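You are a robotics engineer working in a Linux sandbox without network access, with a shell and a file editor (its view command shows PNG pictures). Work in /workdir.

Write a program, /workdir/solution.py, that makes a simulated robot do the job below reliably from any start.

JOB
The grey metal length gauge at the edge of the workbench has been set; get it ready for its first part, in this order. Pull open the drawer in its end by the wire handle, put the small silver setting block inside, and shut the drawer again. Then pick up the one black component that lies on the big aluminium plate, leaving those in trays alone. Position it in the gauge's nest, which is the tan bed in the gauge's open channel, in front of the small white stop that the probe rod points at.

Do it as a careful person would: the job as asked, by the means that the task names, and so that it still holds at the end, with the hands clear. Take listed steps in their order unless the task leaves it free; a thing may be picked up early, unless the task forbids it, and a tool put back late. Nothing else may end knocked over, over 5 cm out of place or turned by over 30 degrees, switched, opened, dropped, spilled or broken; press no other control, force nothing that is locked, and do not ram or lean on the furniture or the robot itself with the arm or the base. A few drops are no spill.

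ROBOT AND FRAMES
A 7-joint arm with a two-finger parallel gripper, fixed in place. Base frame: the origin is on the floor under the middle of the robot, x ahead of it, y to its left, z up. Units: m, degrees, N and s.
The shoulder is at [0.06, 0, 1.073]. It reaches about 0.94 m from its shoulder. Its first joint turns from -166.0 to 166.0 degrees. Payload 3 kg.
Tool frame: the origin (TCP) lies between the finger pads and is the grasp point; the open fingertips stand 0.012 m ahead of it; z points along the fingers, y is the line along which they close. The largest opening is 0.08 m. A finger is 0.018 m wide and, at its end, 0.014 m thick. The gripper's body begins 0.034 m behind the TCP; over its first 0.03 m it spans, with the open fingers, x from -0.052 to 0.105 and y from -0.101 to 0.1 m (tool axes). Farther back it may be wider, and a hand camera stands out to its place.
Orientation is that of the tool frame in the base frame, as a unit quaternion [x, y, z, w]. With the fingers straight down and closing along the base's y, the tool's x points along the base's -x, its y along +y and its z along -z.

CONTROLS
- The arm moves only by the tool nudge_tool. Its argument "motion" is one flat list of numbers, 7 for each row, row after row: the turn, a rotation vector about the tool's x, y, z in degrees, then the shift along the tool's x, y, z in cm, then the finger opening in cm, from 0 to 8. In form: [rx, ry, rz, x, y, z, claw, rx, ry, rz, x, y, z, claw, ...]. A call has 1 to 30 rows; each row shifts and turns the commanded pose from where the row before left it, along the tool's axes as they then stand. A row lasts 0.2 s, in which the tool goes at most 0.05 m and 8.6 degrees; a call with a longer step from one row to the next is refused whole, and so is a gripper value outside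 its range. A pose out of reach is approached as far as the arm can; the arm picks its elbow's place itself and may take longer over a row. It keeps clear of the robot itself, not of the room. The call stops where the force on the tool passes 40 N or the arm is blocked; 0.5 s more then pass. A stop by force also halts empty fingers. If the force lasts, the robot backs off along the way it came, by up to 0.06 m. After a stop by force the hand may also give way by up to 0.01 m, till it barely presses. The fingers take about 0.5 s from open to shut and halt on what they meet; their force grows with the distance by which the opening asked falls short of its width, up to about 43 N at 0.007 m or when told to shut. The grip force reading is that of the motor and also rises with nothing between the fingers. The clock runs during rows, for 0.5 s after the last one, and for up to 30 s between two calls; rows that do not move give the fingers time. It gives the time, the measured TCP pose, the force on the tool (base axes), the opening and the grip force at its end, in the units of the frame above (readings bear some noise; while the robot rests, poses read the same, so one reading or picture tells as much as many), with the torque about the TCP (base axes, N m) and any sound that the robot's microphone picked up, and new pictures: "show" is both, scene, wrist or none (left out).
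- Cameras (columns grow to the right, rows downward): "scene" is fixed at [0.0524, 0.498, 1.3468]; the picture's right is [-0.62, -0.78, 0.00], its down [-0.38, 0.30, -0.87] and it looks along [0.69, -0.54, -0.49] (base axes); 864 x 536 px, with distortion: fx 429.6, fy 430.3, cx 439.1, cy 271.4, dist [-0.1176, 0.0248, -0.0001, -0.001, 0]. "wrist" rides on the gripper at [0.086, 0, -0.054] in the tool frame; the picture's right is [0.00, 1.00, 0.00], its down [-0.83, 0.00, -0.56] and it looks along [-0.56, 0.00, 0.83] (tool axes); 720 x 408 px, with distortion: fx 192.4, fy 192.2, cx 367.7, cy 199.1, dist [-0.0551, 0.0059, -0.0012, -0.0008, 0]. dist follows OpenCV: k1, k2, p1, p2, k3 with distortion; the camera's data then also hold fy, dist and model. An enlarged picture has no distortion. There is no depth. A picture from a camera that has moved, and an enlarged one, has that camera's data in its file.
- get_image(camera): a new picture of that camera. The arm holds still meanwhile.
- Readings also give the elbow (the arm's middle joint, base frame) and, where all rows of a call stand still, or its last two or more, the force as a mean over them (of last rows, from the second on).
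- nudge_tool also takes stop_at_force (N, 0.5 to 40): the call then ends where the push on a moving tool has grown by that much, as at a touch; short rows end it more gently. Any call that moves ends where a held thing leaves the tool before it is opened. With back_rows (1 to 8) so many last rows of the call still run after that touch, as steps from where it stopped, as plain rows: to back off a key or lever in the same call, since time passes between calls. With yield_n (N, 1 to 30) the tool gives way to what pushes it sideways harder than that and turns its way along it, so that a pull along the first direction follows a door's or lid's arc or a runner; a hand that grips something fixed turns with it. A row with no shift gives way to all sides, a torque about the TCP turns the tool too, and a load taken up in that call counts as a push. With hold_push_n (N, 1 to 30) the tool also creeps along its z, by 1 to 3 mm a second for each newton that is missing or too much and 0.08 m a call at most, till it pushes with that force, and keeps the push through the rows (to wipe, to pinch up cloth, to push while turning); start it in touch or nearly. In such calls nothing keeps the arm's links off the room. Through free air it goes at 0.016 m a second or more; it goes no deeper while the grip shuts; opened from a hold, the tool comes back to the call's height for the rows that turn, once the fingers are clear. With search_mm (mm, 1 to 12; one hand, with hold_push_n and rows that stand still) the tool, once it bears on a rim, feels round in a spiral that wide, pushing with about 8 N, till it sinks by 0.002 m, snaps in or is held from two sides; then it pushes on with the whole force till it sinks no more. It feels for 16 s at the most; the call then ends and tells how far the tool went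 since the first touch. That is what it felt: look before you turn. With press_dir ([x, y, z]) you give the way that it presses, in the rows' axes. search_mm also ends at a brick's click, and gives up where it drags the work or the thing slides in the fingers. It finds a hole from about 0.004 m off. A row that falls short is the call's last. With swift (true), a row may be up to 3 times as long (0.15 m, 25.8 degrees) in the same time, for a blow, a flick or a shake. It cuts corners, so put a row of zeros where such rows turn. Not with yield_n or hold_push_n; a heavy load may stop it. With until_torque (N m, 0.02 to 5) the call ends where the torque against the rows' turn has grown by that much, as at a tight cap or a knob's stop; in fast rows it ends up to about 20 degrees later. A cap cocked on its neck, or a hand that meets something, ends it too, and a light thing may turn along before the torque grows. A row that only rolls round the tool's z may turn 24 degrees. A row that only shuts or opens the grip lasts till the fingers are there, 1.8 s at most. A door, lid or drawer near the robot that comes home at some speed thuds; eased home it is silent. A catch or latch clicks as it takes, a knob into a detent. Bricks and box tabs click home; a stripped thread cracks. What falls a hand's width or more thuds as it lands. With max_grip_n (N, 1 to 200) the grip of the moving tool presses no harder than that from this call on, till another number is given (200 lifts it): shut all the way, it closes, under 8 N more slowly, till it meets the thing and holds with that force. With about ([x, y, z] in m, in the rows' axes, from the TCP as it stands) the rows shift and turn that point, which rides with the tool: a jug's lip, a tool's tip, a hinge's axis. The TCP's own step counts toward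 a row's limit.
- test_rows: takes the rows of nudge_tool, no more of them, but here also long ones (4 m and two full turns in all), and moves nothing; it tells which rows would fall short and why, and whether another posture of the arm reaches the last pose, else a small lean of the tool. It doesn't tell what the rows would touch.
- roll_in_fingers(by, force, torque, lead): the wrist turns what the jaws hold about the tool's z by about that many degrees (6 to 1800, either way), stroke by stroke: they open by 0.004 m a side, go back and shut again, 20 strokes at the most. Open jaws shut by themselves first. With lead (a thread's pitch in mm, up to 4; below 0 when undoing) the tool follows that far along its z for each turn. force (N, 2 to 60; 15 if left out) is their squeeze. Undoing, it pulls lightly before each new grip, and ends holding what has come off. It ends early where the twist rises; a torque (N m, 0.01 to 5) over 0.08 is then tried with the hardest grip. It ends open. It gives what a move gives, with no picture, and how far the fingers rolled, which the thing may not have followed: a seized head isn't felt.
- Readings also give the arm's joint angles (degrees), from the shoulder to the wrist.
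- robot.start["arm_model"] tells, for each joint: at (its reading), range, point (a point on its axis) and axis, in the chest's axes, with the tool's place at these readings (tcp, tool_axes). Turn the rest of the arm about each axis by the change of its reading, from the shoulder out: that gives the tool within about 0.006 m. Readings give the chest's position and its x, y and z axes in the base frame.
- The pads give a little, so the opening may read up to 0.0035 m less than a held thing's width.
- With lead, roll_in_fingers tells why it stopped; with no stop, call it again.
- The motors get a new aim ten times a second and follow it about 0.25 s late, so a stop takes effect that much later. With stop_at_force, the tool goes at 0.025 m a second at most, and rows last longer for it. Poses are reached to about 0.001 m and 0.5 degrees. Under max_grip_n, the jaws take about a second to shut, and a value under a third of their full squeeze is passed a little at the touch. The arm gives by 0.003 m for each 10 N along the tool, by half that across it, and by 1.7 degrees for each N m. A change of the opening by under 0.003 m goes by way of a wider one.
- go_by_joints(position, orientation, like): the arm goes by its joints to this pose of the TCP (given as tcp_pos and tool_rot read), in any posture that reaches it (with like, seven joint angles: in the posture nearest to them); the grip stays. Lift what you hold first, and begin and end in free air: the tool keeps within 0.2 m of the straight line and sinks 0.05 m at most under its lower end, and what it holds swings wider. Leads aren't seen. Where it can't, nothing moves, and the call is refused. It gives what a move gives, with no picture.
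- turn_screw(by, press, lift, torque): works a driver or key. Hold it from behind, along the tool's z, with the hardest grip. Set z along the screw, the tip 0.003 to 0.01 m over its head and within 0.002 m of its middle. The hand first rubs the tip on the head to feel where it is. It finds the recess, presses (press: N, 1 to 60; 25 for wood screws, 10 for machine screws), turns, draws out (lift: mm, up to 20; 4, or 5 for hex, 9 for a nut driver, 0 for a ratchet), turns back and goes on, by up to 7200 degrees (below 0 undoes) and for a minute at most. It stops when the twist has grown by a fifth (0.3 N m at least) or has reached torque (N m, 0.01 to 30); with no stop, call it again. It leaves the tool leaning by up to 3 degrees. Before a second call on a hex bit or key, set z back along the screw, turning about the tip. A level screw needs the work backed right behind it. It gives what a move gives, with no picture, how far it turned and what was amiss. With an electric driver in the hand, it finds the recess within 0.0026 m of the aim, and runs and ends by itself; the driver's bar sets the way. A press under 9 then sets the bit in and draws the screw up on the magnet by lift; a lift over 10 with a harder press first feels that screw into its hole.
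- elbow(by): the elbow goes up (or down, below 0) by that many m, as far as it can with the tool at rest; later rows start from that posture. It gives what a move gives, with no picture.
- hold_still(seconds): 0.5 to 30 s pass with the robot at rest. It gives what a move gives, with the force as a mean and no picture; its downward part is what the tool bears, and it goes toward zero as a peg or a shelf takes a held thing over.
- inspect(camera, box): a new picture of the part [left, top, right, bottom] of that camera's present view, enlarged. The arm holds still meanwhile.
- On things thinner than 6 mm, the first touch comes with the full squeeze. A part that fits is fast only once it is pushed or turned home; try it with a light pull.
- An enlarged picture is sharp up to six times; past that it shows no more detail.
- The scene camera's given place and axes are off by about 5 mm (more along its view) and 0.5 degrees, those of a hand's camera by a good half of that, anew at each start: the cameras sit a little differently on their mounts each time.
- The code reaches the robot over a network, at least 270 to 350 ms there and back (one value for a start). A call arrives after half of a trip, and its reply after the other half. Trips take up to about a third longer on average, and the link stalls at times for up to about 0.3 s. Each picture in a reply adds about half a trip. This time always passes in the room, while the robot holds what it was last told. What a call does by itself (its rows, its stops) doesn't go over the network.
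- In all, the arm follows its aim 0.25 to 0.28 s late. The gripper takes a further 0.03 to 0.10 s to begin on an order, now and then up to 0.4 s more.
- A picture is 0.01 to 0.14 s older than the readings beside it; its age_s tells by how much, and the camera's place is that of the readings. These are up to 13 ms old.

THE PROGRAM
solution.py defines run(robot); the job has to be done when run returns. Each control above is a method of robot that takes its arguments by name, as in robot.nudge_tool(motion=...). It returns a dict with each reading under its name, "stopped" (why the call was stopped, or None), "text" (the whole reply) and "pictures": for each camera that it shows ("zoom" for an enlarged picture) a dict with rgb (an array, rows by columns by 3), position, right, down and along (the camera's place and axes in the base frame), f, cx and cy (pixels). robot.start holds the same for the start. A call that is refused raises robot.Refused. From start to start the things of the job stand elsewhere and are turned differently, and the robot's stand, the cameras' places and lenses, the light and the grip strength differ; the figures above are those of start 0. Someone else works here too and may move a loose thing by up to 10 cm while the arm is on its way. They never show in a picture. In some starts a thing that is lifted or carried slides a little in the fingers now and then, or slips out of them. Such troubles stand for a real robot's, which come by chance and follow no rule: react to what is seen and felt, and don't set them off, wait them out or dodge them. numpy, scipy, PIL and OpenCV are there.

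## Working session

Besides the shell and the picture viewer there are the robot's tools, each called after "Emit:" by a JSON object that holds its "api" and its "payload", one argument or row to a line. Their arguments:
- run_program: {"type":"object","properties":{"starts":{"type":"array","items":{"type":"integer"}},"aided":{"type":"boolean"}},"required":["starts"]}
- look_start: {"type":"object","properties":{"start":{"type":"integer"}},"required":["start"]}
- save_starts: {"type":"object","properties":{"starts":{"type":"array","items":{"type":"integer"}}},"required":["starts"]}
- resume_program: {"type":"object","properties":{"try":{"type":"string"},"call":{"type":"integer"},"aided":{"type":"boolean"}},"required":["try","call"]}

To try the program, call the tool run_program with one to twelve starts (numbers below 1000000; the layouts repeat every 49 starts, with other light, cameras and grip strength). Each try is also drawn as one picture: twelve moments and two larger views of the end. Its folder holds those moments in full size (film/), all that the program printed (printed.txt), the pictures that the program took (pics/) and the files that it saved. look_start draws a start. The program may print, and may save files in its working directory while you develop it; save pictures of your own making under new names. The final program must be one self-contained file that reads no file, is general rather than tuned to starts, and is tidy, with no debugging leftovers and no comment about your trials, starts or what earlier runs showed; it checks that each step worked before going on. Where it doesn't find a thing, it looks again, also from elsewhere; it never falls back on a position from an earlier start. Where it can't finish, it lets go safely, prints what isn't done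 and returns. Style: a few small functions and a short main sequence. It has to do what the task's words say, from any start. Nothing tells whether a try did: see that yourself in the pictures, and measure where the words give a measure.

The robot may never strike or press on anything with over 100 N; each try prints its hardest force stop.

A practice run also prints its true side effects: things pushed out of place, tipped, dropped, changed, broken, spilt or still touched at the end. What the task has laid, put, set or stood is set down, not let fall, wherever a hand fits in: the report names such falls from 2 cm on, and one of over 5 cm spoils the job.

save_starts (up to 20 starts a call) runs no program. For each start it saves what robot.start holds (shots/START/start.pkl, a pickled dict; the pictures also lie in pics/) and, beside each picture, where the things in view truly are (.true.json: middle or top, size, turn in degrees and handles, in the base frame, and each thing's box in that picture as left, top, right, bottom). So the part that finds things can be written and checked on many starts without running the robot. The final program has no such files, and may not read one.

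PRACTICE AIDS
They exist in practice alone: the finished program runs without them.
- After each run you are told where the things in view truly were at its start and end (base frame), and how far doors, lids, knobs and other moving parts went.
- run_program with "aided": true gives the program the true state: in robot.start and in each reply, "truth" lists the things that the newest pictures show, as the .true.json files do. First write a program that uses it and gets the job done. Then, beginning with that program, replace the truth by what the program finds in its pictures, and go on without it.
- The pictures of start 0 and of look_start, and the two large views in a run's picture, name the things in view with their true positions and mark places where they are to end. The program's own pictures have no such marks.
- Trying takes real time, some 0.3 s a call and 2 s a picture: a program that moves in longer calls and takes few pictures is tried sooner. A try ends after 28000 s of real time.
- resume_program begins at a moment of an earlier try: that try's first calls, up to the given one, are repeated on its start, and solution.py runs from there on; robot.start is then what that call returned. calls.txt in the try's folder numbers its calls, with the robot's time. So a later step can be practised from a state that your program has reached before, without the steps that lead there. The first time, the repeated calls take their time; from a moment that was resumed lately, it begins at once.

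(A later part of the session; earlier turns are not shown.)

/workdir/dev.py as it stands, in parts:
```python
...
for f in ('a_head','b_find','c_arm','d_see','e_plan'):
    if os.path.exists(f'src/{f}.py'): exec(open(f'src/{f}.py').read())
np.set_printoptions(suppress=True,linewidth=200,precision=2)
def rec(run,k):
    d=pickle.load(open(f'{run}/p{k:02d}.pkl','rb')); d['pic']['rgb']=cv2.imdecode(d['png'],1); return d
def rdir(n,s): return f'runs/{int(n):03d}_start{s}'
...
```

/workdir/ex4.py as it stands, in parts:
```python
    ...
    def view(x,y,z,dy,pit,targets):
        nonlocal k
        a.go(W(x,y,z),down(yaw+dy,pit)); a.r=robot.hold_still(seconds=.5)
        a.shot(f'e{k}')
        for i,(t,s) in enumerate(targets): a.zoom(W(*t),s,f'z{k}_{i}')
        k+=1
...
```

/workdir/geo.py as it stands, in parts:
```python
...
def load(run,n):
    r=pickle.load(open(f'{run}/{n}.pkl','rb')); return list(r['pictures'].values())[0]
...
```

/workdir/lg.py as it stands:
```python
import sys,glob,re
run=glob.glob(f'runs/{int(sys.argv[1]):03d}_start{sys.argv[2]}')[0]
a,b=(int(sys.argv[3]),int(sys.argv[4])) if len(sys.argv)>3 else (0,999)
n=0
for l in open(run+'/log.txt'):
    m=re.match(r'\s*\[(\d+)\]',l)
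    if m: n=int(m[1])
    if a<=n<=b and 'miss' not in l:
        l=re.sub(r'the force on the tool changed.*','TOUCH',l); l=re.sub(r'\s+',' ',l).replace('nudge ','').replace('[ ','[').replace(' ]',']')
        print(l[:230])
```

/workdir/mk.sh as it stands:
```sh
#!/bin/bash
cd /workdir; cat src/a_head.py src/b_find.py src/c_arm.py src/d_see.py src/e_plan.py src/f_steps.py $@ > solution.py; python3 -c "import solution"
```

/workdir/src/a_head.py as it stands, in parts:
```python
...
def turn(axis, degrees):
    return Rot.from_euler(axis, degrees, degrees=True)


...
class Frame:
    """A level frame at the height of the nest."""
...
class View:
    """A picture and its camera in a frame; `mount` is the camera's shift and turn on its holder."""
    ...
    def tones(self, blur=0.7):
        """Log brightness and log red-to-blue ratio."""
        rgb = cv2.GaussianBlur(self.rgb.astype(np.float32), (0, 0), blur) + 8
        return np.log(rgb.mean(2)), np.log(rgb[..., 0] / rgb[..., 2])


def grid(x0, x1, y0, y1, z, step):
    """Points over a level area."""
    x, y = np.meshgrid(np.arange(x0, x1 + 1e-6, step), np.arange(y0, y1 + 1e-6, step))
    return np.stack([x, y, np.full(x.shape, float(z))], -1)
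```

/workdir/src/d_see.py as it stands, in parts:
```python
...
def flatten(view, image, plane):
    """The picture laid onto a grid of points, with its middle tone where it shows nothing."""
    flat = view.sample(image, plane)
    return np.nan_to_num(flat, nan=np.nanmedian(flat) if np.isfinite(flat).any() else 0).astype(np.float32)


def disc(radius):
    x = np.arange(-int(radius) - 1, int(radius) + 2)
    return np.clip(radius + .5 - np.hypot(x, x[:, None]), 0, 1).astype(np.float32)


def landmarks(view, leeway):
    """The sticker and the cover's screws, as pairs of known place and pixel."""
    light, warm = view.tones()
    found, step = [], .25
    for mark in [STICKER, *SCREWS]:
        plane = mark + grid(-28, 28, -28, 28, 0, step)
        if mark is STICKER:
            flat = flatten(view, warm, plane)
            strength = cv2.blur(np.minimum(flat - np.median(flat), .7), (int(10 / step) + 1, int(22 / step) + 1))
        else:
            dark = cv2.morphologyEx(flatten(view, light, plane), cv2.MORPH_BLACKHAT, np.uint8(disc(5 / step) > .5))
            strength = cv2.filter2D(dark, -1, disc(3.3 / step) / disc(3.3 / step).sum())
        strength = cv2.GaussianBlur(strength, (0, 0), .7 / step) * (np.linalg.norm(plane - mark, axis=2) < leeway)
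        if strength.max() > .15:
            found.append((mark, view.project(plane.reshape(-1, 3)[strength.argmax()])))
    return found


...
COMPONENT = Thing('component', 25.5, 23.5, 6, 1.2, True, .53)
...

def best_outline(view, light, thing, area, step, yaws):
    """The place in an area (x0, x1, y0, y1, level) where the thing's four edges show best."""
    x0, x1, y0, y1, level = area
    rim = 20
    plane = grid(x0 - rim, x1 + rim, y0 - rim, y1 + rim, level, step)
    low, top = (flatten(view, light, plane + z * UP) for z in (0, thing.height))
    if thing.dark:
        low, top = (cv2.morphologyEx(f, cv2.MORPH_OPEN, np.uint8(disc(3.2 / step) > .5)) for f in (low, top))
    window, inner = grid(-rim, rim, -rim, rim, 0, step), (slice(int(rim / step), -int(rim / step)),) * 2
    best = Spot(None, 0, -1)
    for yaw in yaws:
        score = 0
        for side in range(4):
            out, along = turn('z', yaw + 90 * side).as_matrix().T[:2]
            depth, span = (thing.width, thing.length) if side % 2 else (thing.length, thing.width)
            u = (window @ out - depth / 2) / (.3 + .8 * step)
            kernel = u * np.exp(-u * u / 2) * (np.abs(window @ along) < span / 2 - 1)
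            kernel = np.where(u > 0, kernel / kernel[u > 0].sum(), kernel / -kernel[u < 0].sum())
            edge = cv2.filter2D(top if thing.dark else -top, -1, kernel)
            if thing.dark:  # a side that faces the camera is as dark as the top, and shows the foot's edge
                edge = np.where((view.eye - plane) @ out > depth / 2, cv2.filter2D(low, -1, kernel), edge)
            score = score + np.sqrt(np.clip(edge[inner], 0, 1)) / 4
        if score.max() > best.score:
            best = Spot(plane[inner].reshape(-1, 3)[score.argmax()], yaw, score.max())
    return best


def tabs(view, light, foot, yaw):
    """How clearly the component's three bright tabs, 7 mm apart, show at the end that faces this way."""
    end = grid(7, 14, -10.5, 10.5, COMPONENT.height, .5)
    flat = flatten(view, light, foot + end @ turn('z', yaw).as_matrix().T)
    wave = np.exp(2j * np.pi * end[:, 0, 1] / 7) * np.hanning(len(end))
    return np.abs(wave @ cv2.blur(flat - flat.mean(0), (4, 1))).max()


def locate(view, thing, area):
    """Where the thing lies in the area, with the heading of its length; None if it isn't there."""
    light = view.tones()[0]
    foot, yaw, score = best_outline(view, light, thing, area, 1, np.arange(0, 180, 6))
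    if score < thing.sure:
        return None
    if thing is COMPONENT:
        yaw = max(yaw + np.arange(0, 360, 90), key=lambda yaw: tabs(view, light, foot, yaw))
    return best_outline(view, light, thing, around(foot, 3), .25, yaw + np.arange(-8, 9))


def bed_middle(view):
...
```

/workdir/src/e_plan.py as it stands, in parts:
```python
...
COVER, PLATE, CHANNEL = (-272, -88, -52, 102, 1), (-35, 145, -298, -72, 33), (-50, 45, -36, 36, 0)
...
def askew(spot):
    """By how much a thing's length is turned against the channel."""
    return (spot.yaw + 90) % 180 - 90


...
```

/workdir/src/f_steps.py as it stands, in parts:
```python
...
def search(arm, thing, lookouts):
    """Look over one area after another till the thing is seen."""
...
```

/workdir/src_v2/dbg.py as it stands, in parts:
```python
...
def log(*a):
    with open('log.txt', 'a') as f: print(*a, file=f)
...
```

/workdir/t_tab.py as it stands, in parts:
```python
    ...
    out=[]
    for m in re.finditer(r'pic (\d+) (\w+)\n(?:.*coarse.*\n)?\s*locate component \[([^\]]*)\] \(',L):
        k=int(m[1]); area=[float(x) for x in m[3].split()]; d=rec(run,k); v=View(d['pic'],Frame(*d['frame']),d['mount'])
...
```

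```bash
cd /workdir; python3 sm.py 33; python3 lg.py 33 2025 56 110 | cut -c1-150 | grep -v coarse; cat t_place.py
```

```text
033_start2001 B(-252,9,98).85 B(-252,9,98).86 T.59 bed0.30 C(-14,-176,323).92 C(-14,-176,324).93 g-36,30,0,36 C(-9,-100,0).93 C(-9,-100,2).95 g2,20,0,36 C(-2,0.8,360).86 
033_start2005 B(-222,92,168).93 B(-223,92,168).88 T.50 bed-0.05 C(45,-180,128).85 C(46,-181,128).99 g-52,10,0,36 C(1,0.5,180).89 
033_start2009 B(-255,4.0,174).89 B(-256,4.0,174).91 T.53 bed0.30 C(64,-116,233).89 C(64,-116,234).99 g-36,15,0,38 C(-12,-102,180).92 C(-12,-102,180).99 g-0,0,0,36 C(1,-0.8,180).88 
033_start2013 B(-108,31,102).84 B(-108,31,102).89 !![29]r 10: SLIP t61 [-288.5   23.4   26.2  T.09 B(-181,30,97).88 B(-180,31,97).93 T.53 bed0.20 C(-16,-202,68).89 C(-16,-203,66).00 g-24,10,0,38 C(-12,-100,0).91 C(-13,-100,360).98 g0,0,0,36 C(-2,1.0,360).88 
033_start2017 B(-137,82,73).94 B(-136,82,72).92 T.54 bed-0.65 C(-11,-142,43).92 C(-11,-142,43).00 g43,5,0,36 C(0,0.8,360).88 
033_start2021 B(-169,88,14).89 B(-169,88,13).96 T.59 bed-0.15 C(98,-87,41).73 C(99,-88,44).95 g152,-39,-4,0 C(63,-115,41).75 C(62,-117,44).95 g134,-35,-4,38 C(-10,-99,0).86 C(-11,-99,0).98 g0,10,0,36 C(2,0.0,360).83 
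033_start2025 B(-133,-2.0,153).87 B(-132,-2.0,153).83 T.51 bed-0.30 C(27,-260,5).75 C(27,-260,8).97 g8,5,0,36 C(0,1.5,357).85 C(0,2.8,360).85 g-8,0,0,0 C(0,-2.0,0).85 C(0,-1.8,1).85 g-8,0,0,0 C(2,-1.2,364).82 C(2,-1.5,360).80 g-8,0,0,0 C(-0,-0.8,366).85 C(-0,2.8,360).82 g-8,0,0,0 C(-0,-1.5,362).81 C(-1,-1.2,0).82 g-8,0,0,0 C(0,-1.5,362).86 C(0,-1.5,361).88 g-8,0,0,0 C(-0,-1.0,365).83 C(0,2.5,360).82 g-8,0,0,0 C(0,-1.8,0).81 
033_start2029 B(-212,61,134).87 B(-211,61,134).87 T.50 bed-0.20 C(94,-202,125).72 C(95,-203,123).99 g123,-35,0,36 C(-12,-102,140).93 C(-12,-102,140).00 g-40,0,0,36 C(-2,0.0,180).88 
033_start2033 B(-214,2.0,39).92 B(-215,1.8,40).91 T.47 bed-0.25 C(71,-184,62).76 C(71,-184,59).00 g-121,0,4,36 !![61]r 23: SLIP t134 [ -3.8 -40.2  56.9  C-.45 C(-7,-72,180).80 C(-7,-72,180).70 g0,0,0,36 C(1,1.0,180).88 
033_start2037 B(-206,-9,152).88 B(-206,-9,151).86 T.52 bed-1.05 C(84,-200,30).70 C(84,-200,33).99 g33,20,0,36 C(-5,1.8,358).85 C(-5,2.5,360).86 g-8,0,0,0 C(0,-2.2,0).80 C(-0,-2.2,0).83 g-8,0,0,0 C(0,-1.8,363).80 C(-0,-1.5,361).83 g-8,0,0,0 C(2,1.2,355).80 C(2,-1.2,360).81 g-8,0,0,0 C(-1,1.5,360).82 
033_start2041 B(-202,35,104).82 B(-201,35,104).86 T.44 bed0.30 C-.52 C(128,-235,209).54 C(130,-234,208).91 g-62,25,0,38 C(-12,-101,0).86 C(-12,-100,360).98 g0,0,0,36 C(1,0.8,360).84 
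033_start2045 B(-240,58,140).91 B(-241,59,140).88 T.58 bed0.55 C(-4,-175,0).85 C(-4,-175,0).97 g0,15,0,36 C(-2,0.2,360).86 
miss std [0.9  0.99 1.01] 99% [2.7 2.8 3. ]
 [56] pic 10 relocate 
 locate component [15. 39. -272. -248. 33.] (array([26.8, -259.5, 33.]), 8, 0.9) 
 plan [8. 5. 0.] 36 -> [0. -1. 27. 0. 5. 3.] z 57 
 [57] t122 [26.7 -260.9 58.8] [8. 5.1 -0.1] F [0.1 0.1 0.7] w35.2/0 [61 62 5 49 -2 65 -34] 
 [58] t126 [26.4 -259.3 46.] [8. 4.9 -0.1] F [-0.1 0. 0.9] w35.2/0 [61 63 5 49 -2 64 -34] stopped in row 15: TOUCH 
 [59] t126 [27.5 -259.8 46.7] [8. 5.1 -0.1] F [-0.9 -0.6 0.5] w35.2/0 [61 63 5 49 -2 64 -34] 
 [60] t128 [27.5 -259.8 47.] [8. 5.1 -0.1] F [0. -0.1 0.] w23.0/23 [61 63 5 49 -2 64 -34] 
 [61] t132 [1.2 0.7 27.7] [0. 4.7 3.2] F [-0.4 -0.6 0.3] w23.0/23 [75 40 7 93 -1 43 -8] 
 [62] t135 [1.2 0.1 17.] [0. 4.6 3.2] F [-0.2 -0.6 0.4] w23.0/22 [75 42 7 93 -1 42 -9] stopped in row 13: TOUCH 
 [63] t137 [1.1 -0. 17.] [0. 4.6 3.2] F [-0.3 0.2 1.] w29.9/0 [75 42 7 93 -1 42 -9] 
 [64] t138 [0.2 0. 28.4] [0. 4.6 3.2] F [0.5 -0.7 -0.8] w29.9/0 [75 40 8 93 -1 43 -8] 
 [65] t139 [-3.5 -3. 71.2] [0. 4.6 3.2] F [0.5 -0.9 -0.5] w29.9/0 [74 36 8 94 -1 47 -9] 
 [66] t141 [-3.5 -3.5 164.6] [0. 4.6 3.2] F [-0.6 -0.1 -0.5] w29.9/0 [73 29 9 90 -1 57 -8] 
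 [67] t142 [-20.8 -0.2 165.7] [-0.3 15.4 -0.] F [0.4 -0.8 0.5] w79.8/0 [73 21 9 106 -2 38 -7] 
 [68] t144 [-20.1 -1.1 90.4] [0.2 15. 0.] F [-0.7 0.2 0.1] w79.8/0 [73 28 9 108 -3 30 -7] 
 [69] pic 11 search 
 locate component [-50 45 -36 36 0] (array([0.2, 1.5, 0.]), 357, 0.58) 
 plan [-8. 0. 0.] 0 -> [0. 0. 18. -5. 0. 0.] z 18 
 [70] t147 [-20. -0.1 165.9] [0.2 15. 0.1] F [0.5 -0.5 -0.2] w79.8/0 [74 21 8 105 -1 39 -8] 
 [71] t148 [-0.1 2.1 165.5] [-7.9 -0.2 -0.2] F [0.3 -0.1 0.4] w0.0/19 [78 32 6 84 -4 64 2] 
 [72] t150 [-1. 2.3 73.1] [-7.4 0.1 0.2] F [0.2 -0.5 -0.9] w0.0/20 [77 38 6 89 -5 54 2] 
 [73] pic 12 relocate 
 locate component [-12. 12. -10. 14. 0.] (array([0.2, 2.8, 0.]), 360, 0.66) 
 plan [-8. 0. 0.] 0 -> [0. 0. 18. -8. 0. 0.] z 18 
 [74] t152 [-0.4 3.6 30.4] [-7.4 -0. 0.2] F [0.2 0. -0.6] w0.0/20 [77 42 6 89 -5 50 3] 
 [75] t156 [-0.3 2.7 18.7] [-7.8 0. -0.2] F [-0.6 0.2 1.2] w0.0/20 [78 43 6 89 -6 49 4] stopped in row 14: TOUCH 
 [76] t157 [1. 0.8 18.7] [-7.8 0.1 -0.2] F [-0.4 0.2 4.] w0.0/20 [77 43 6 88 -6 49 3] 
 [77] t158 [0.9 -0. 28.4] [-7.8 0. -0.2] F [-0.7 -0.2 -0.5] w0.0/19 [77 42 6 88 -6 50 3] 
 [78] t159 [-0.3 0.3 72.] [-7.8 0. -0.2] F [-0.4 0.6 0.] w0.0/19 [77 38 7 88 -6 54 3] 
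 [79] t161 [0.4 0.7 163.3] [-7.8 0. -0.2] F [0.1 0. -0.8] w0.0/20 [76 32 8 84 -5 64 3] 
 [80] t162 [-20.7 0.8 164.5] [0.1 15.2 -0.1] F [-0.4 -0.4 0.5] w80.3/0 [72 21 11 106 -3 38 -7] 
 [81] t164 [-21.1 -0.4 90.6] [0.3 15. -0.1] F [0.6 -0.5 0.2] w80.3/0 [72 28 10 108 -5 30 -6] 
 [82] pic 13 search 
 locate component [-50 45 -36 36 0] (array([0.5, -2. , 0.]), 0, 0.71) 
 plan [-8. 0. 0.] 0 -> [0. 0. 18. -8. 0. 0.] z 18 
 [83] t166 [-21.6 0.2 165.1] [0.1 14.9 -0.1] F [0.8 -0.2 0.8] w80.3/0 [71 21 12 106 -3 39 -7] 
 [84] t168 [1.1 -2. 164.1] [-8.2 -0.1 0.2] F [-0.3 0.6 0.5] w0.1/23 [76 32 7 84 -4 64 2] 
 [85] t169 [4.2 -0.1 73.1] [-8.1 -0. 0.2] F [0.7 -0.2 0.9] w0.1/22 [76 39 8 87 -6 55 3] 
 [86] pic 14 relocate 
 locate component [-12. 12. -14. 10. 0.] (array([0.2, -1.8, 0.]), 1, 0.81) 
 plan [-8. 0. 0.] 0 -> [0. 0. 18. -9. 0. 0.] z 18 
 [87] t172 [-1.1 -2. 30.6] [-7.6 0. -0.3] F [-0.2 -0.7 0.] w0.1/22 [76 42 7 89 -7 50 3] 
 [88] t176 [-1.6 -2.5 18.9] [-7.9 0. 0.] F [0.6 -0.5 0.7] w0.1/22 [76 43 7 89 -6 49 4] stopped in row 15: TOUCH 
 [89] t177 [-0.1 -0.7 18.7] [-8.8 -0. 0.] F [0.6 -0.9 4.] w0.1/22 [76 43 7 88 -6 49 5] 
 [90] t178 [-0.3 -1.5 27.8] [-8.8 -0. 0.] F [0.9 -0.6 0.2] w0.1/22 [76 42 7 89 -6 50 4] 
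 [91] t179 [-0.8 0. 71.6] [-8.8 -0. 0.] F [0.2 0. 0.3] w0.1/23 [76 38 8 88 -6 54 4] 
 [92] t181 [-1.2 -1.8 164.3] [-8.8 -0. 0.] F [0.1 -0.1 -0.9] w0.1/22 [75 32 9 84 -5 64 4] 
 [93] t182 [-20.5 -0.5 165.4] [-0.2 15.4 -0.3] F [0.6 0.3 -0.1] w80.2/0 [71 21 12 106 -4 38 -6] 
 [94] t184 [-20.1 1.9 92.6] [0.1 14.8 0.3] F [0.7 0.1 -0.7] w80.2/0 [71 28 12 108 -5 31 -6] 
 [95] pic 15 search 
 locate component [-50 45 -36 36 0] (array([2. , -1.2, 0.]), 364, 0.63) 
 plan [-8. 0. 0.] 0 -> [0. 0. 18. -12. 0. 0.] z 18 
 [96] t186 [-19.8 3.1 165.2] [0. 14.7 0.4] F [-0.1 -0.1 -0.9] w80.2/0 [70 22 13 105 -4 39 -6] 
 [97] t188 [2.5 -0. 165.] [-8.1 0.1 0.1] F [-0.3 0.4 0.4] w0.0/22 [75 33 9 83 -5 64 3] 
 [98] t190 [0.5 -2.3 72.3] [-8.1 0.1 0.1] F [-0.2 -0.5 -0.5] w0.0/23 [75 38 9 88 -7 54 4] 
 [99] pic 16 relocate 
 locate component [-10. 14. -13. 11. 0.] (array([1.8, -1.5, 0.]), 360, 0.68) 
 plan [-8. 0. 0.] 0 -> [0. 0. 18. -8. 0. 0.] z 18 
 [100] t192 [2.1 -3.2 29.8] [-7.5 -0.4 -0.4] F [0. 0.3 -0.2] w0.0/22 [75 43 8 87 -8 51 4] 
 [101] t196 [2.3 -1.1 18.6] [-8.1 0.2 0.1] F [-0.8 0.3 0.1] w0.0/22 [75 43 8 88 -8 49 4] stopped in row 14: TOUCH 
 [102] t197 [0.2 -0.5 18.6] [-8.1 -0.2 0.2] F [-0.2 0.7 1.7] w0.0/23 [75 43 8 88 -8 49 4] 
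 [103] t198 [-0.2 -0.6 28.1] [-8.1 -0.3 0.1] F [0.1 -0.4 0.1] w0.0/23 [75 42 9 88 -7 50 4] 
 [104] t199 [0. -1.2 73.4] [-8.1 -0.4 0.1] F [0.3 -0.1 -0.6] w0.0/22 [75 38 9 88 -7 55 4] 
 [105] t201 [-1.6 0. 164.1] [-8.1 -0. 0.2] F [-0.9 0.2 -0.7] w0.0/22 [74 32 11 85 -6 64 4] 
 [106] t202 [-21.6 -0.7 164.2] [0.1 15. -0.] F [-0.2 -0.3 -0.5] w79.7/0 [69 22 14 106 -4 38 -6] 
 [107] t204 [-21.6 -0.6 90.8] [0.3 15. -0.2] F [-0.1 0.6 0.6] w79.7/0 [70 28 13 108 -7 30 -5] 
 [108] pic 17 search 
 locate component [-50 45 -36 36 0] (array([-0.2, -0.8, 0.]), 366, 0.58) 
 plan [-8. 0. 0.] 0 -> [0. 0. 18. -14. 0. 0.] z 18 
 [109] t206 [-23.5 -0.8 166.] [0.1 14.9 -0.1] F [0.5 0.6 0.3] w79.7/0 [68 21 15 106 -5 39 -6] 
 [110] t208 [-0.1 -0.8 164.9] [-7.6 0.1 0.1] F [-0.1 -0.3 0.1] w0.0/22 [73 32 12 84 -7 64 4] 
import glob,re,sys,numpy as np
R=[]
for n in sys.argv[1:]:
 for run in sorted(glob.glob(f'runs/{int(n):03d}_start*')):
    L=[l for l in open(run+'/log.txt') if 'miss' not in l]; last=None; prev=None
    for l in L:
        m=re.match(r'\s*\[(\d+)\] nudge t\d+ \[(.*?)\] \[(.*?)\] F \[(.*?)\] w([\d.]+)/',l)
        if m:
            p=np.array(m[2].split(),float); e=np.array(m[3].split(),float); w=float(m[5])
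            if 29<w<31 and prev and 22<prev[2]<24.5 and abs(p[0])<15 and abs(p[1])<10 and p[2]<25: last=(prev[0],p,e,pp[0])
            pp=prev; prev=(p,e,w)
        if l.strip().startswith('locate component [-50') and last and 'None' not in l:
            w=[float(x) for x in re.findall(r'-?\d+\.?\d*',l.split(']',1)[1])]
            print(run[5:],'above',last[3][:2],'touch',last[0],last[2],'seen',w[:2],(w[3]+90)%180-90); R.append([*last[0],*last[2],*w[:2]]); last=None
R=np.array(R); sgn=np.cos(np.radians(R[:,3])); tip=R[:,1]+10*np.sin(np.radians(R[:,5]))*sgn
print('tcp y',R[:,1].mean(),R[:,1].std(),'seen',R[:,7].mean(),R[:,7].std(),'res',(R[:,7]-tip).mean(),(R[:,7]-tip).std())
```

```bash
cd /workdir; cat > v_ch.py <<'E'
import sys,pickle,glob,cv2,numpy as np
sys.path.insert(0,'.')
import importlib.util
src=''.join(open(f'src/{f}.py').read() for f in 'a_head b_find c_arm d_see e_plan f_steps'.split()); exec(src)
ims=[]
for spec in sys.argv[1:]:
    run,ks=spec.split(':')
    for k in ks.split(','):
        d=pickle.load(open(f'runs/{run}/p{int(k):02d}.pkl','rb')); pic=dict(d['pic'],rgb=cv2.imdecode(d['png'],1))
        v=View(pic,Frame(*d['frame']),d['mount']); s=locate(v,COMPONENT,CHANNEL)
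        g=grid(-30,30,-30,30,6,.2); im=np.dstack([flatten(v,pic['rgb'][...,c].astype(np.float32),g) for c in (2,1,0)])
        im=(255*(im/im.max())**.6).astype(np.uint8).copy()
        if s:
            c=s.foot+turn('z',s.yaw).apply([(12.75,11.75,0),(-12.75,11.75,0),(-12.75,-11.75,0),(12.75,-11.75,0)])
            for p in c: cv2.circle(im,tuple(((p[:2]+30)*5).round().astype(int)),2,(0,0,255),-1)
            cv2.putText(im,f'{run[-4:]}:{k} {s.foot[1]:.1f} {askew(s):.0f} {s.score:.2f}',(3,15),0,.5,(0,255,255),1)
        ims.append(im)
while len(ims)%5: ims.append(ims[0]*0)
cv2.imwrite('v/a.png',np.vstack([np.hstack(ims[i:i+5]) for i in range(0,len(ims),5)]))
E
python3 v_ch.py 033_start2025:11,12,13,14,15,16,17,18,19,23 033_start2037:11,12,13,15,17
```

```text
(no output)
```

View /workdir/v/a.png

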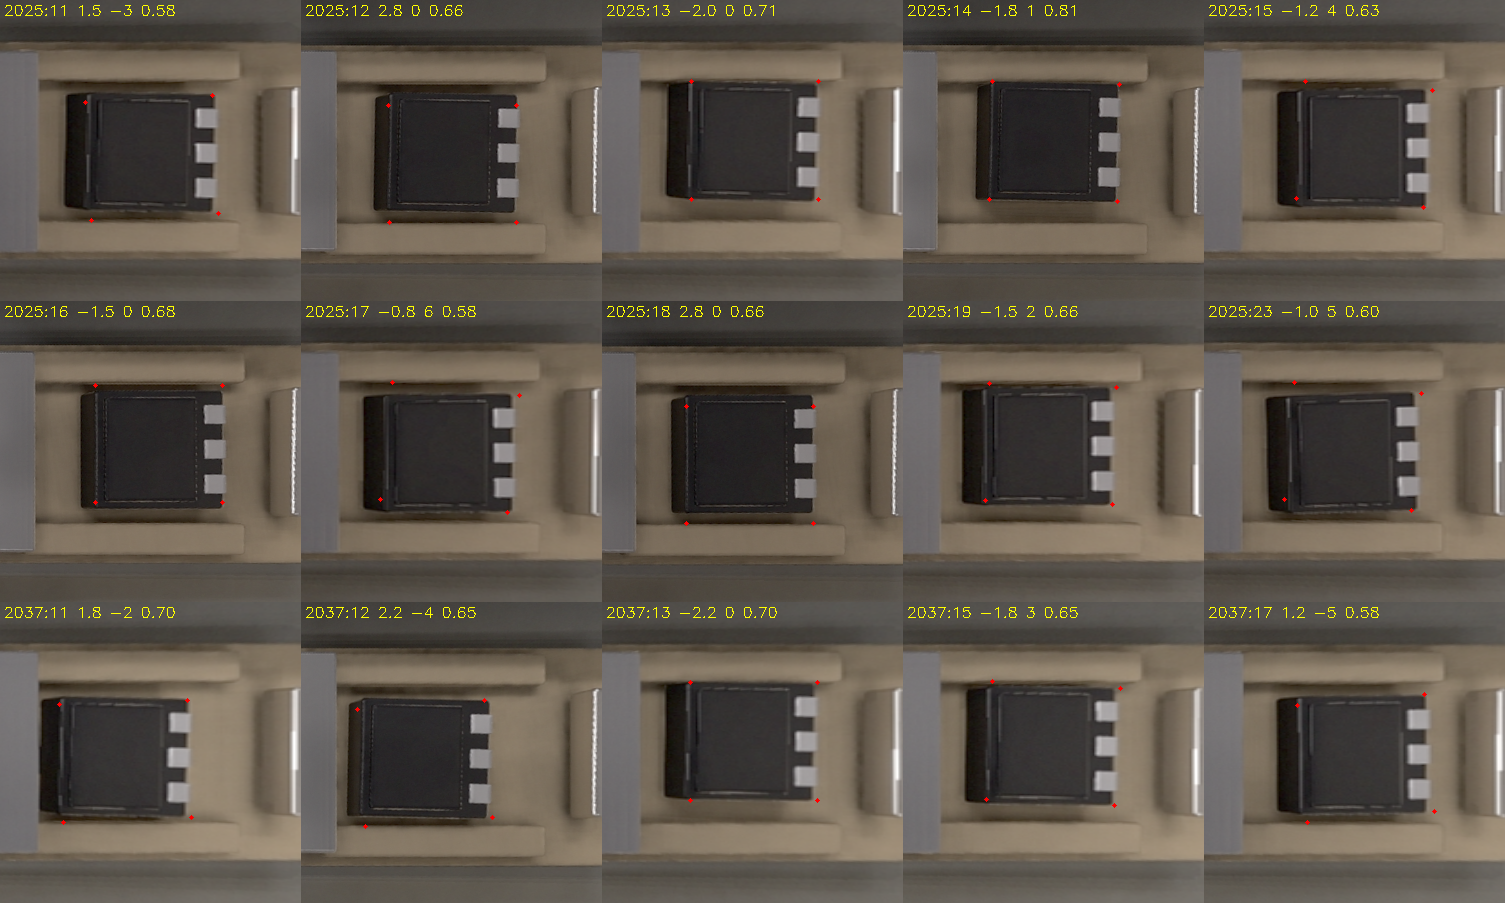

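```bash
cd /workdir; cat > t_fine.py <<'E'
import sys,pickle,glob,cv2,re,numpy as np
src=''.join(open(f'src/{f}.py').read() for f in 'a_head b_find c_arm d_see e_plan f_steps'.split())
A={}; exec(src,A)
old="""        low, top = (cv2.morphologyEx(f, cv2.MORPH_OPEN, np.uint8(disc(3.2 / step) > .5)) for f in (low, top))
"""
def variant(new):
    B={}; assert old in src; exec(src.replace(old,new),B); return B
V=[A, variant("""        low, top = ((f + cv2.morphologyEx(f, cv2.MORPH_OPEN, np.uint8(disc(3.2 / step) > .5))) / 2 if step < 1 else cv2.morphologyEx(f, cv2.MORPH_OPEN, np.uint8(disc(3.2 / step) > .5)) for f in (low, top))
"""), variant("""        low, top = (cv2.morphologyEx(f, cv2.MORPH_OPEN, np.uint8(disc(3.2) > .5)) for f in (low, top))
""")]
out=[]
for run in sorted(glob.glob('runs/02[678]_*')+glob.glob('runs/03[23]_*')):
    L=open(run+'/log.txt').read().splitlines(); k=None
    for l in L:
        m=re.search(r'pic (\d+)',l)
        if m: k=int(m[1])
        if l.strip().startswith('locate component') and 'None' not in l:
            area=[float(x) for x in re.findall(r'-?\d+\.?\d*',l.split(']')[0])]
            d=pickle.load(open(f'{run}/p{k:02d}.pkl','rb')); pic=dict(d['pic'],rgb=cv2.imdecode(d['png'],1))
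            v=A['View'](pic,A['Frame'](*d['frame']),d['mount']); light=v.tones()[0]
            w=[float(x) for x in re.findall(r'-?\d+\.?\d*',l.split(']',1)[1])]
            r=[B['best_outline'](v,light,A['COMPONENT'],A['around'](np.array(w[:3]),3),.25,w[3]+np.arange(-8,9)) for B in V]
            out.append((run[5:],k,area[4],[(*s.foot[:2],s.yaw,s.score) for s in r]))
pickle.dump(out,open('fine.pkl','wb'))
E
time python3 t_fine.py; python3 - <<'E'
import pickle,numpy as np
np.set_printoptions(suppress=True,precision=2,linewidth=200)
o=pickle.load(open('/workdir/fine.pkl','rb'))
for z in (0,33):
    R=np.array([r[3] for r in o if r[2]==z]); print(z,len(R),'score',R[:,:,3].mean(0),R[:,:,3].min(0))
    for j in (1,2): D=R[:,j,:3]-R[:,0,:3]; print(' diff',j,D.mean(0),D.std(0),abs(D).max(0))
for r in o:
    R=np.array(r[3]); D=abs(R[1:,:3]-R[0,:3]).max(0)
    if D[0]>1 or D[1]>.9 or D[2]>2.5: print(r[0][-9:],r[1],*R)
E
```

```text
0 94 score [0.71 0.71 0.71] [0.58 0.55 0.56]
 diff 1 [-0.09  0.    0.  ] [0.26 0.23 1.22] [1.   1.25 7.  ]
 diff 2 [0.01 0.01 0.17] [0.36 0.23 1.43] [1.75 1.5  8.  ]
33 202 score [0.77 0.75 0.73] [0.38 0.38 0.38]
 diff 1 [-0.01  0.02 -0.  ] [0.12 0.14 1.04] [0.5  0.75 7.  ]
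 diff 2 [-0.06 -0.01  0.11] [0.5  0.59 1.32] [3.75 5.   9.  ]
start1037 8 [ -10.75 -142.45   43.      0.69] [ -10.75 -142.2    44.      0.65] [ -10.5  -141.95   46.      0.62]
start1037 10 [1.3  1.5  0.   0.74] [1.8  1.5  0.   0.73] [-0.45  1.5   0.    0.72]
start1057 8 [  85.75 -197.8    49.      0.43] [  85.75 -197.8    49.      0.42] [  82.   -202.8    40.      0.42]
start1057 10 [  58.   -276.5    37.      0.46] [  58.25 -276.25   39.      0.45] [  58.25 -276.25   40.      0.45]
start1059 11 [ -3.    -0.5  180.     0.68] [ -3.    -0.5  180.     0.69] [ -3.    -0.75 184.     0.7 ]
start1061 15 [ 130.2  -233.45  207.      0.74] [ 129.7  -233.2   212.      0.72] [ 129.7 -233.2  211.     0.7]
start1061 17 [-12.   -98.8    0.     0.92] [-12.   -99.3    0.     0.88] [-12.   -98.8    3.     0.83]
start1064 13 [ -0.5   -0.5  360.     0.68] [ -0.75  -0.5  360.     0.66] [ -0.75  -0.75 364.     0.64]
start1072 12 [  33.8  -146.2   277.      0.91] [  33.8  -146.2   277.      0.89] [  33.55 -146.45  281.      0.87]
start1030 9 [  23.5  -211.8   360.      0.48] [  23.75 -211.55  353.      0.46] [  23.75 -211.8   360.      0.45]
start1030 11 [  -9.8  -100.2   357.      0.66] [  -9.8  -100.2   357.      0.63] [ -10.05 -100.2   360.      0.59]
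start1030 12 [ -10.   -100.45  355.      0.88] [-10.25 -99.95 359.     0.85] [-10.25 -99.95 358.     0.81]
start1036 13 [  30.8  -222.2   247.      0.53] [  30.8  -222.2   247.      0.52] [  32.8  -219.2   242.      0.53]
start1036 14 [  31.5  -221.8   240.      0.75] [  31.5  -221.8   240.      0.72] [  33.   -219.05  244.      0.72]
start1041 9 [ 99.8  -87.2   44.     0.65] [ 99.55 -87.45  44.     0.61] [ 96.8  -90.2   45.     0.59]
start1041 12 [  25.8 -128.2   47.     0.8] [  25.8  -128.2    50.      0.75] [  26.55 -127.7    44.      0.65]
start1043 10 [   7.5  -248.8   234.      0.76] [   7.25 -248.55  237.      0.74] [   7.25 -248.8   236.      0.71]
start1044 12 [  60.5  -122.55   72.      0.8 ] [  60.5  -122.3    76.      0.77] [  60.5  -122.3    76.      0.72]
start1045 9 [  27.   -261.      5.      0.47] [  27.   -260.75    0.      0.45] [  27.25 -260.75    0.      0.44]
start1045 13 [  0.5   -2.   360.     0.64] [  0.25  -2.   363.     0.64] [  0.25  -2.   363.     0.66]
start1044 14 [ -12.  -100.8    0.     0.9] [ -12.   -100.8     0.      0.86] [ -12.   -100.3     3.      0.82]
start2021 9 [ 98.2  -87.    41.     0.52] [ 98.45 -86.5   36.     0.48] [ 98.45 -87.    43.     0.47]
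start2021 10 [ 99.   -88.5   44.     0.89] [ 99.   -88.5   44.     0.85] [ 96.25 -91.25  44.     0.78]
start2021 11 [  63.   -115.2    41.      0.53] [  63.5  -114.45   38.      0.49] [  63.   -114.95   44.      0.48]
start2021 12 [  62.45 -116.8    44.      0.91] [  62.45 -116.8    44.      0.86] [  59.7  -119.55   44.      0.79]
start2021 14 [-11.2  -99.2    0.     0.88] [-11.2  -99.2    0.     0.85] [-11.2  -99.45  -4.     0.8 ]
start2025 11 [  0.2    1.5  357.     0.58] [ -0.3    2.25 360.     0.56] [  0.45   1.25 357.     0.56]
start2025 12 [  0.45   2.8  360.     0.66] [  0.2    2.8  362.     0.63] [  0.2    3.05 363.     0.6 ]
start2025 17 [ -0.2   -0.8  366.     0.59] [  0.05   0.2  360.     0.59] [  0.05   0.2  360.     0.56]
start2025 23 [ -0.2  -1.  365.    0.6] [  0.05   0.25 358.     0.59] [  0.05   0.5  357.     0.56]
start2037 12 [ -5.25   2.25 356.     0.65] [ -5.     2.75 360.     0.67] [ -5.     2.25 356.     0.6 ]
start2037 19 [ -0.8    1.5  360.     0.66] [ -0.05   1.25 360.     0.65] [  0.2    1.5  363.     0.65]
real	6m35.232s
user	6m33.463s
sys	0m0.529s
```

```bash
cd /workdir; cat > v_pr.py <<'E'
import sys,pickle,glob,cv2,numpy as np
src=''.join(open(f'src/{f}.py').read() for f in 'a_head b_find c_arm d_see e_plan f_steps'.split()); exec(src)
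np.set_printoptions(suppress=True,precision=2,linewidth=250)
rows=[]
for spec in sys.argv[1:]:
    run,ks=spec.split(':')
    for k in ks.split(','):
        d=pickle.load(open(f'runs/{run}/p{int(k):02d}.pkl','rb')); pic=dict(d['pic'],rgb=cv2.imdecode(d['png'],1))
        v=View(pic,Frame(*d['frame']),d['mount']); L,W=v.tones()
        g=grid(-8,4,-20,20,6,.25); f=flatten(v,L,g).mean(1); w=flatten(v,W,g).mean(1)
        im=np.full((300,805,3),255,np.uint8)
        for y in range(-20,21,1): cv2.line(im,((y+20)*20,0),((y+20)*20,300),(200,200,200) if y%5 else (120,120,120),1)
        cv2.polylines(im,[np.c_[np.arange(161)*5,290-(f-f.min())*120].astype(np.int32)],0,(0,0,0),2)
        cv2.polylines(im,[np.c_[np.arange(161)*5,250-w*300].astype(np.int32)],0,(0,0,255),2)
        cv2.putText(im,f'{run[-4:]}:{k}',(300,20),0,.7,(255,0,0),2); rows.append(im)
cv2.imwrite('v/a.png',np.vstack([np.hstack(rows[i:i+2]) for i in range(0,len(rows),2)]))
E
python3 v_pr.py 033_start2025:12,17 033_start2037:12,17 033_start2005:11 033_start2017:11
```

```text
(no output)
```

View /workdir/v/a.png

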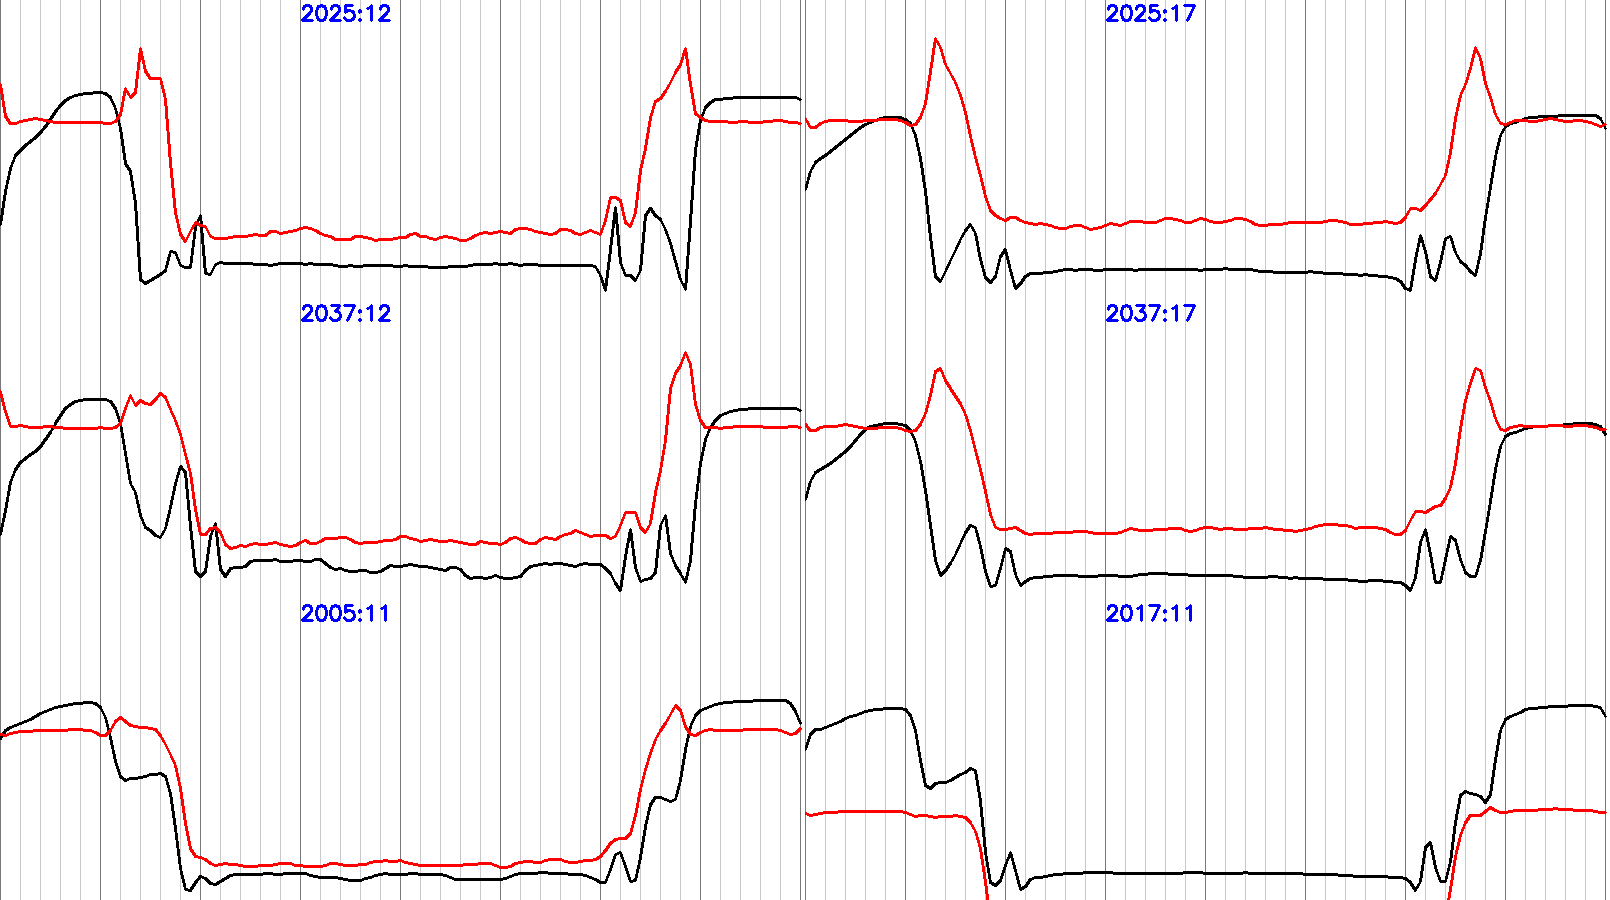

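```bash
cd /workdir; python3 - <<'E'
s=open('src/d_see.py').read()
s=s.replace("""    light = view.tones()[0]
    foot, yaw, score""","""    light, warm = view.tones()
    foot, yaw, score""")
s=s.replace("""key=lambda yaw: tabs(view, light, foot, yaw))
""","""key=lambda yaw: tabs(view, light, foot, yaw))
    if foot[2] == CHANNEL[4]:  # on the tan bed, colour tells the black sides from the shadows of the rails
        light = (light + 3 * warm) / 2
""")
open('src/d_see.py','w').write(s)
E
cat > t_fine2.py <<'E'
import sys,pickle,glob,cv2,re,numpy as np
exec(''.join(open(f'src/{f}.py').read() for f in 'a_head b_find c_arm d_see e_plan f_steps'.split()))
out=[]; ims=[]
for run in sorted(glob.glob('runs/02[678]_*')+glob.glob('runs/03[23]_*')):
    for l in open(run+'/log.txt').read().splitlines():
        m=re.search(r'pic (\d+)',l)
        if m: k=int(m[1])
        if l.strip().startswith('locate component') and 'None' not in l:
            area=[float(x) for x in re.findall(r'-?\d+\.?\d*',l.split(']')[0])]
            if area[4]!=0: continue
            d=pickle.load(open(f'{run}/p{k:02d}.pkl','rb')); pic=dict(d['pic'],rgb=cv2.imdecode(d['png'],1))
            v=View(pic,Frame(*d['frame']),d['mount']); s=locate(v,COMPONENT,area)
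            w=[float(x) for x in re.findall(r'-?\d+\.?\d*',l.split(']',1)[1])]
            g=grid(-24,24,-24,24,6,.25); im=np.dstack([flatten(v,pic['rgb'][...,c].astype(np.float32),g) for c in (2,1,0)])
            im=(255*(im/im.max())**.6).astype(np.uint8).copy()
            for p in s.foot+turn('z',s.yaw).apply([(12.75,11.75,0),(-12.75,11.75,0),(-12.75,-11.75,0),(12.75,-11.75,0)]): cv2.circle(im,tuple(((p[:2]+24)*4).round().astype(int)),2,(0,0,255),-1)
            cv2.putText(im,f'{run[-4:]}:{k} {s.foot[1]:.1f} {askew(s):.0f} {s.score:.2f}',(3,13),0,.45,(0,255,255),1)
            out.append((run[5:],k,s.foot[0],s.foot[1],askew(s),s.score,w[0],w[1],(w[3]+90)%180-90,im))
R=np.array([o[2:9] for o in out]); print('score',R[:,3].mean(),R[:,3].min())
ok=lambda y,a:abs(y)+.22*abs(a)<1.9
print('accepted old',ok(R[:,5],R[:,6]).sum(),'new',ok(R[:,1],R[:,2]).sum(),'of',len(R))
D=abs(R[:,1]-R[:,5])+.22*abs(R[:,2]-R[:,6])+.5*abs(R[:,0]-R[:,4])
pick=list(np.argsort(-D)[:16])+[i for i in np.argsort(-(abs(R[:,1])+.22*abs(R[:,2])))[:16]]
ims=[out[i][-1] for i in pick]
cv2.imwrite('v/a.png',np.vstack([np.hstack(ims[i:i+8]) for i in range(0,32,8)]))
E
time python3 t_fine2.py
```

```text
score 0.724042959035711 0.6063442230224609
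accepted old 61 new 81 of 94
real	1m10.271s
user	1m9.776s
sys	0m0.284s
```

View /workdir/v/a.png

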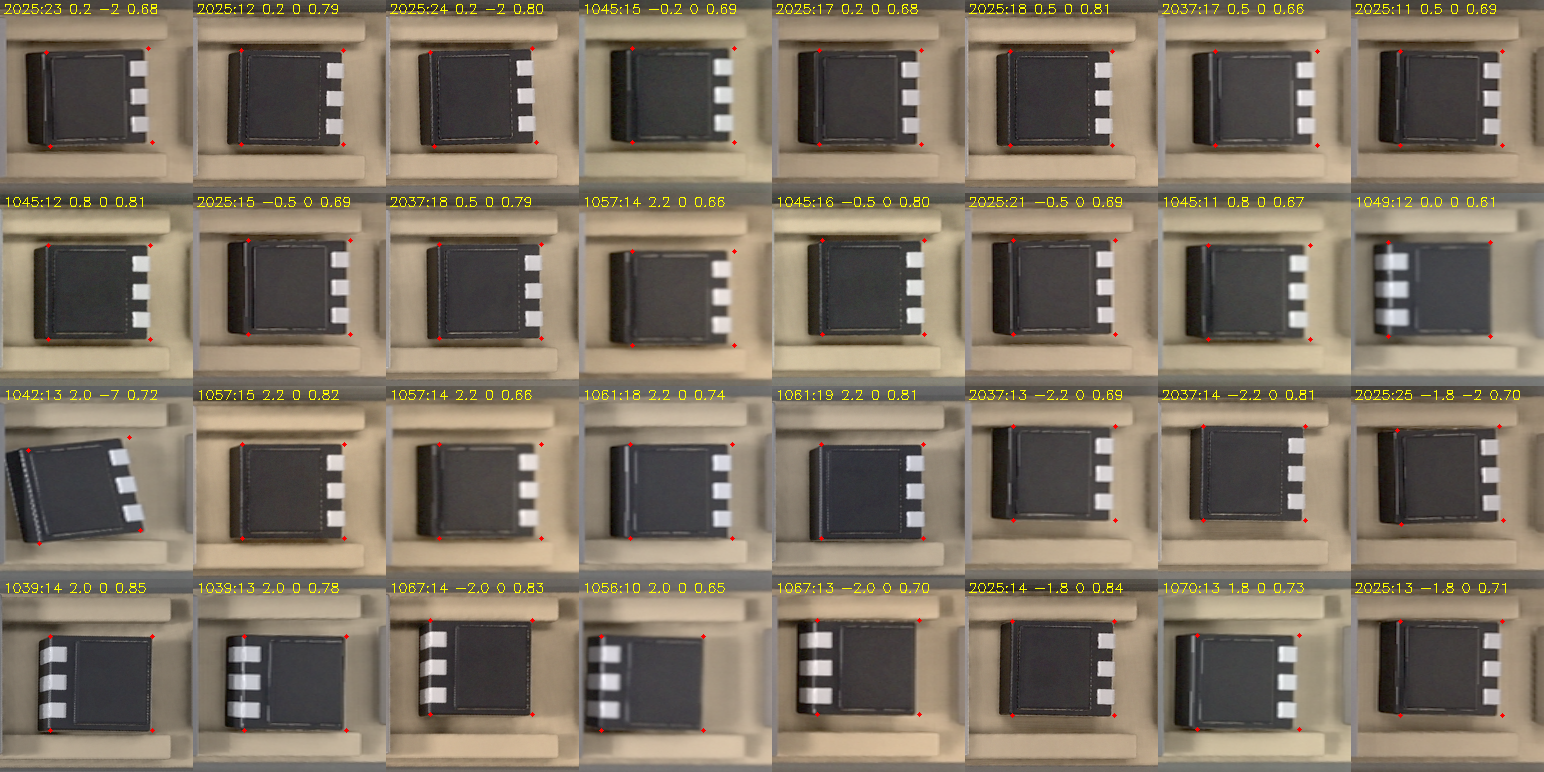

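```bash
cd /workdir; cp -r src src_v3; ./mk.sh; grep -n -i -E "pickle|open\(|log\(|dbg|trial|start [0-9]|run [0-9]|print" solution.py; cp solution.py final_a.py; md5sum solution.py
```

```text
94:        return np.log(rgb.mean(2)), np.log(rgb[..., 0] / rgb[..., 2])
700:        print(f'Not done: {"; ".join(left)}. Reason: {trouble}.')
f5817d4b19b74c04b730e2934a623e52  solution.py
```

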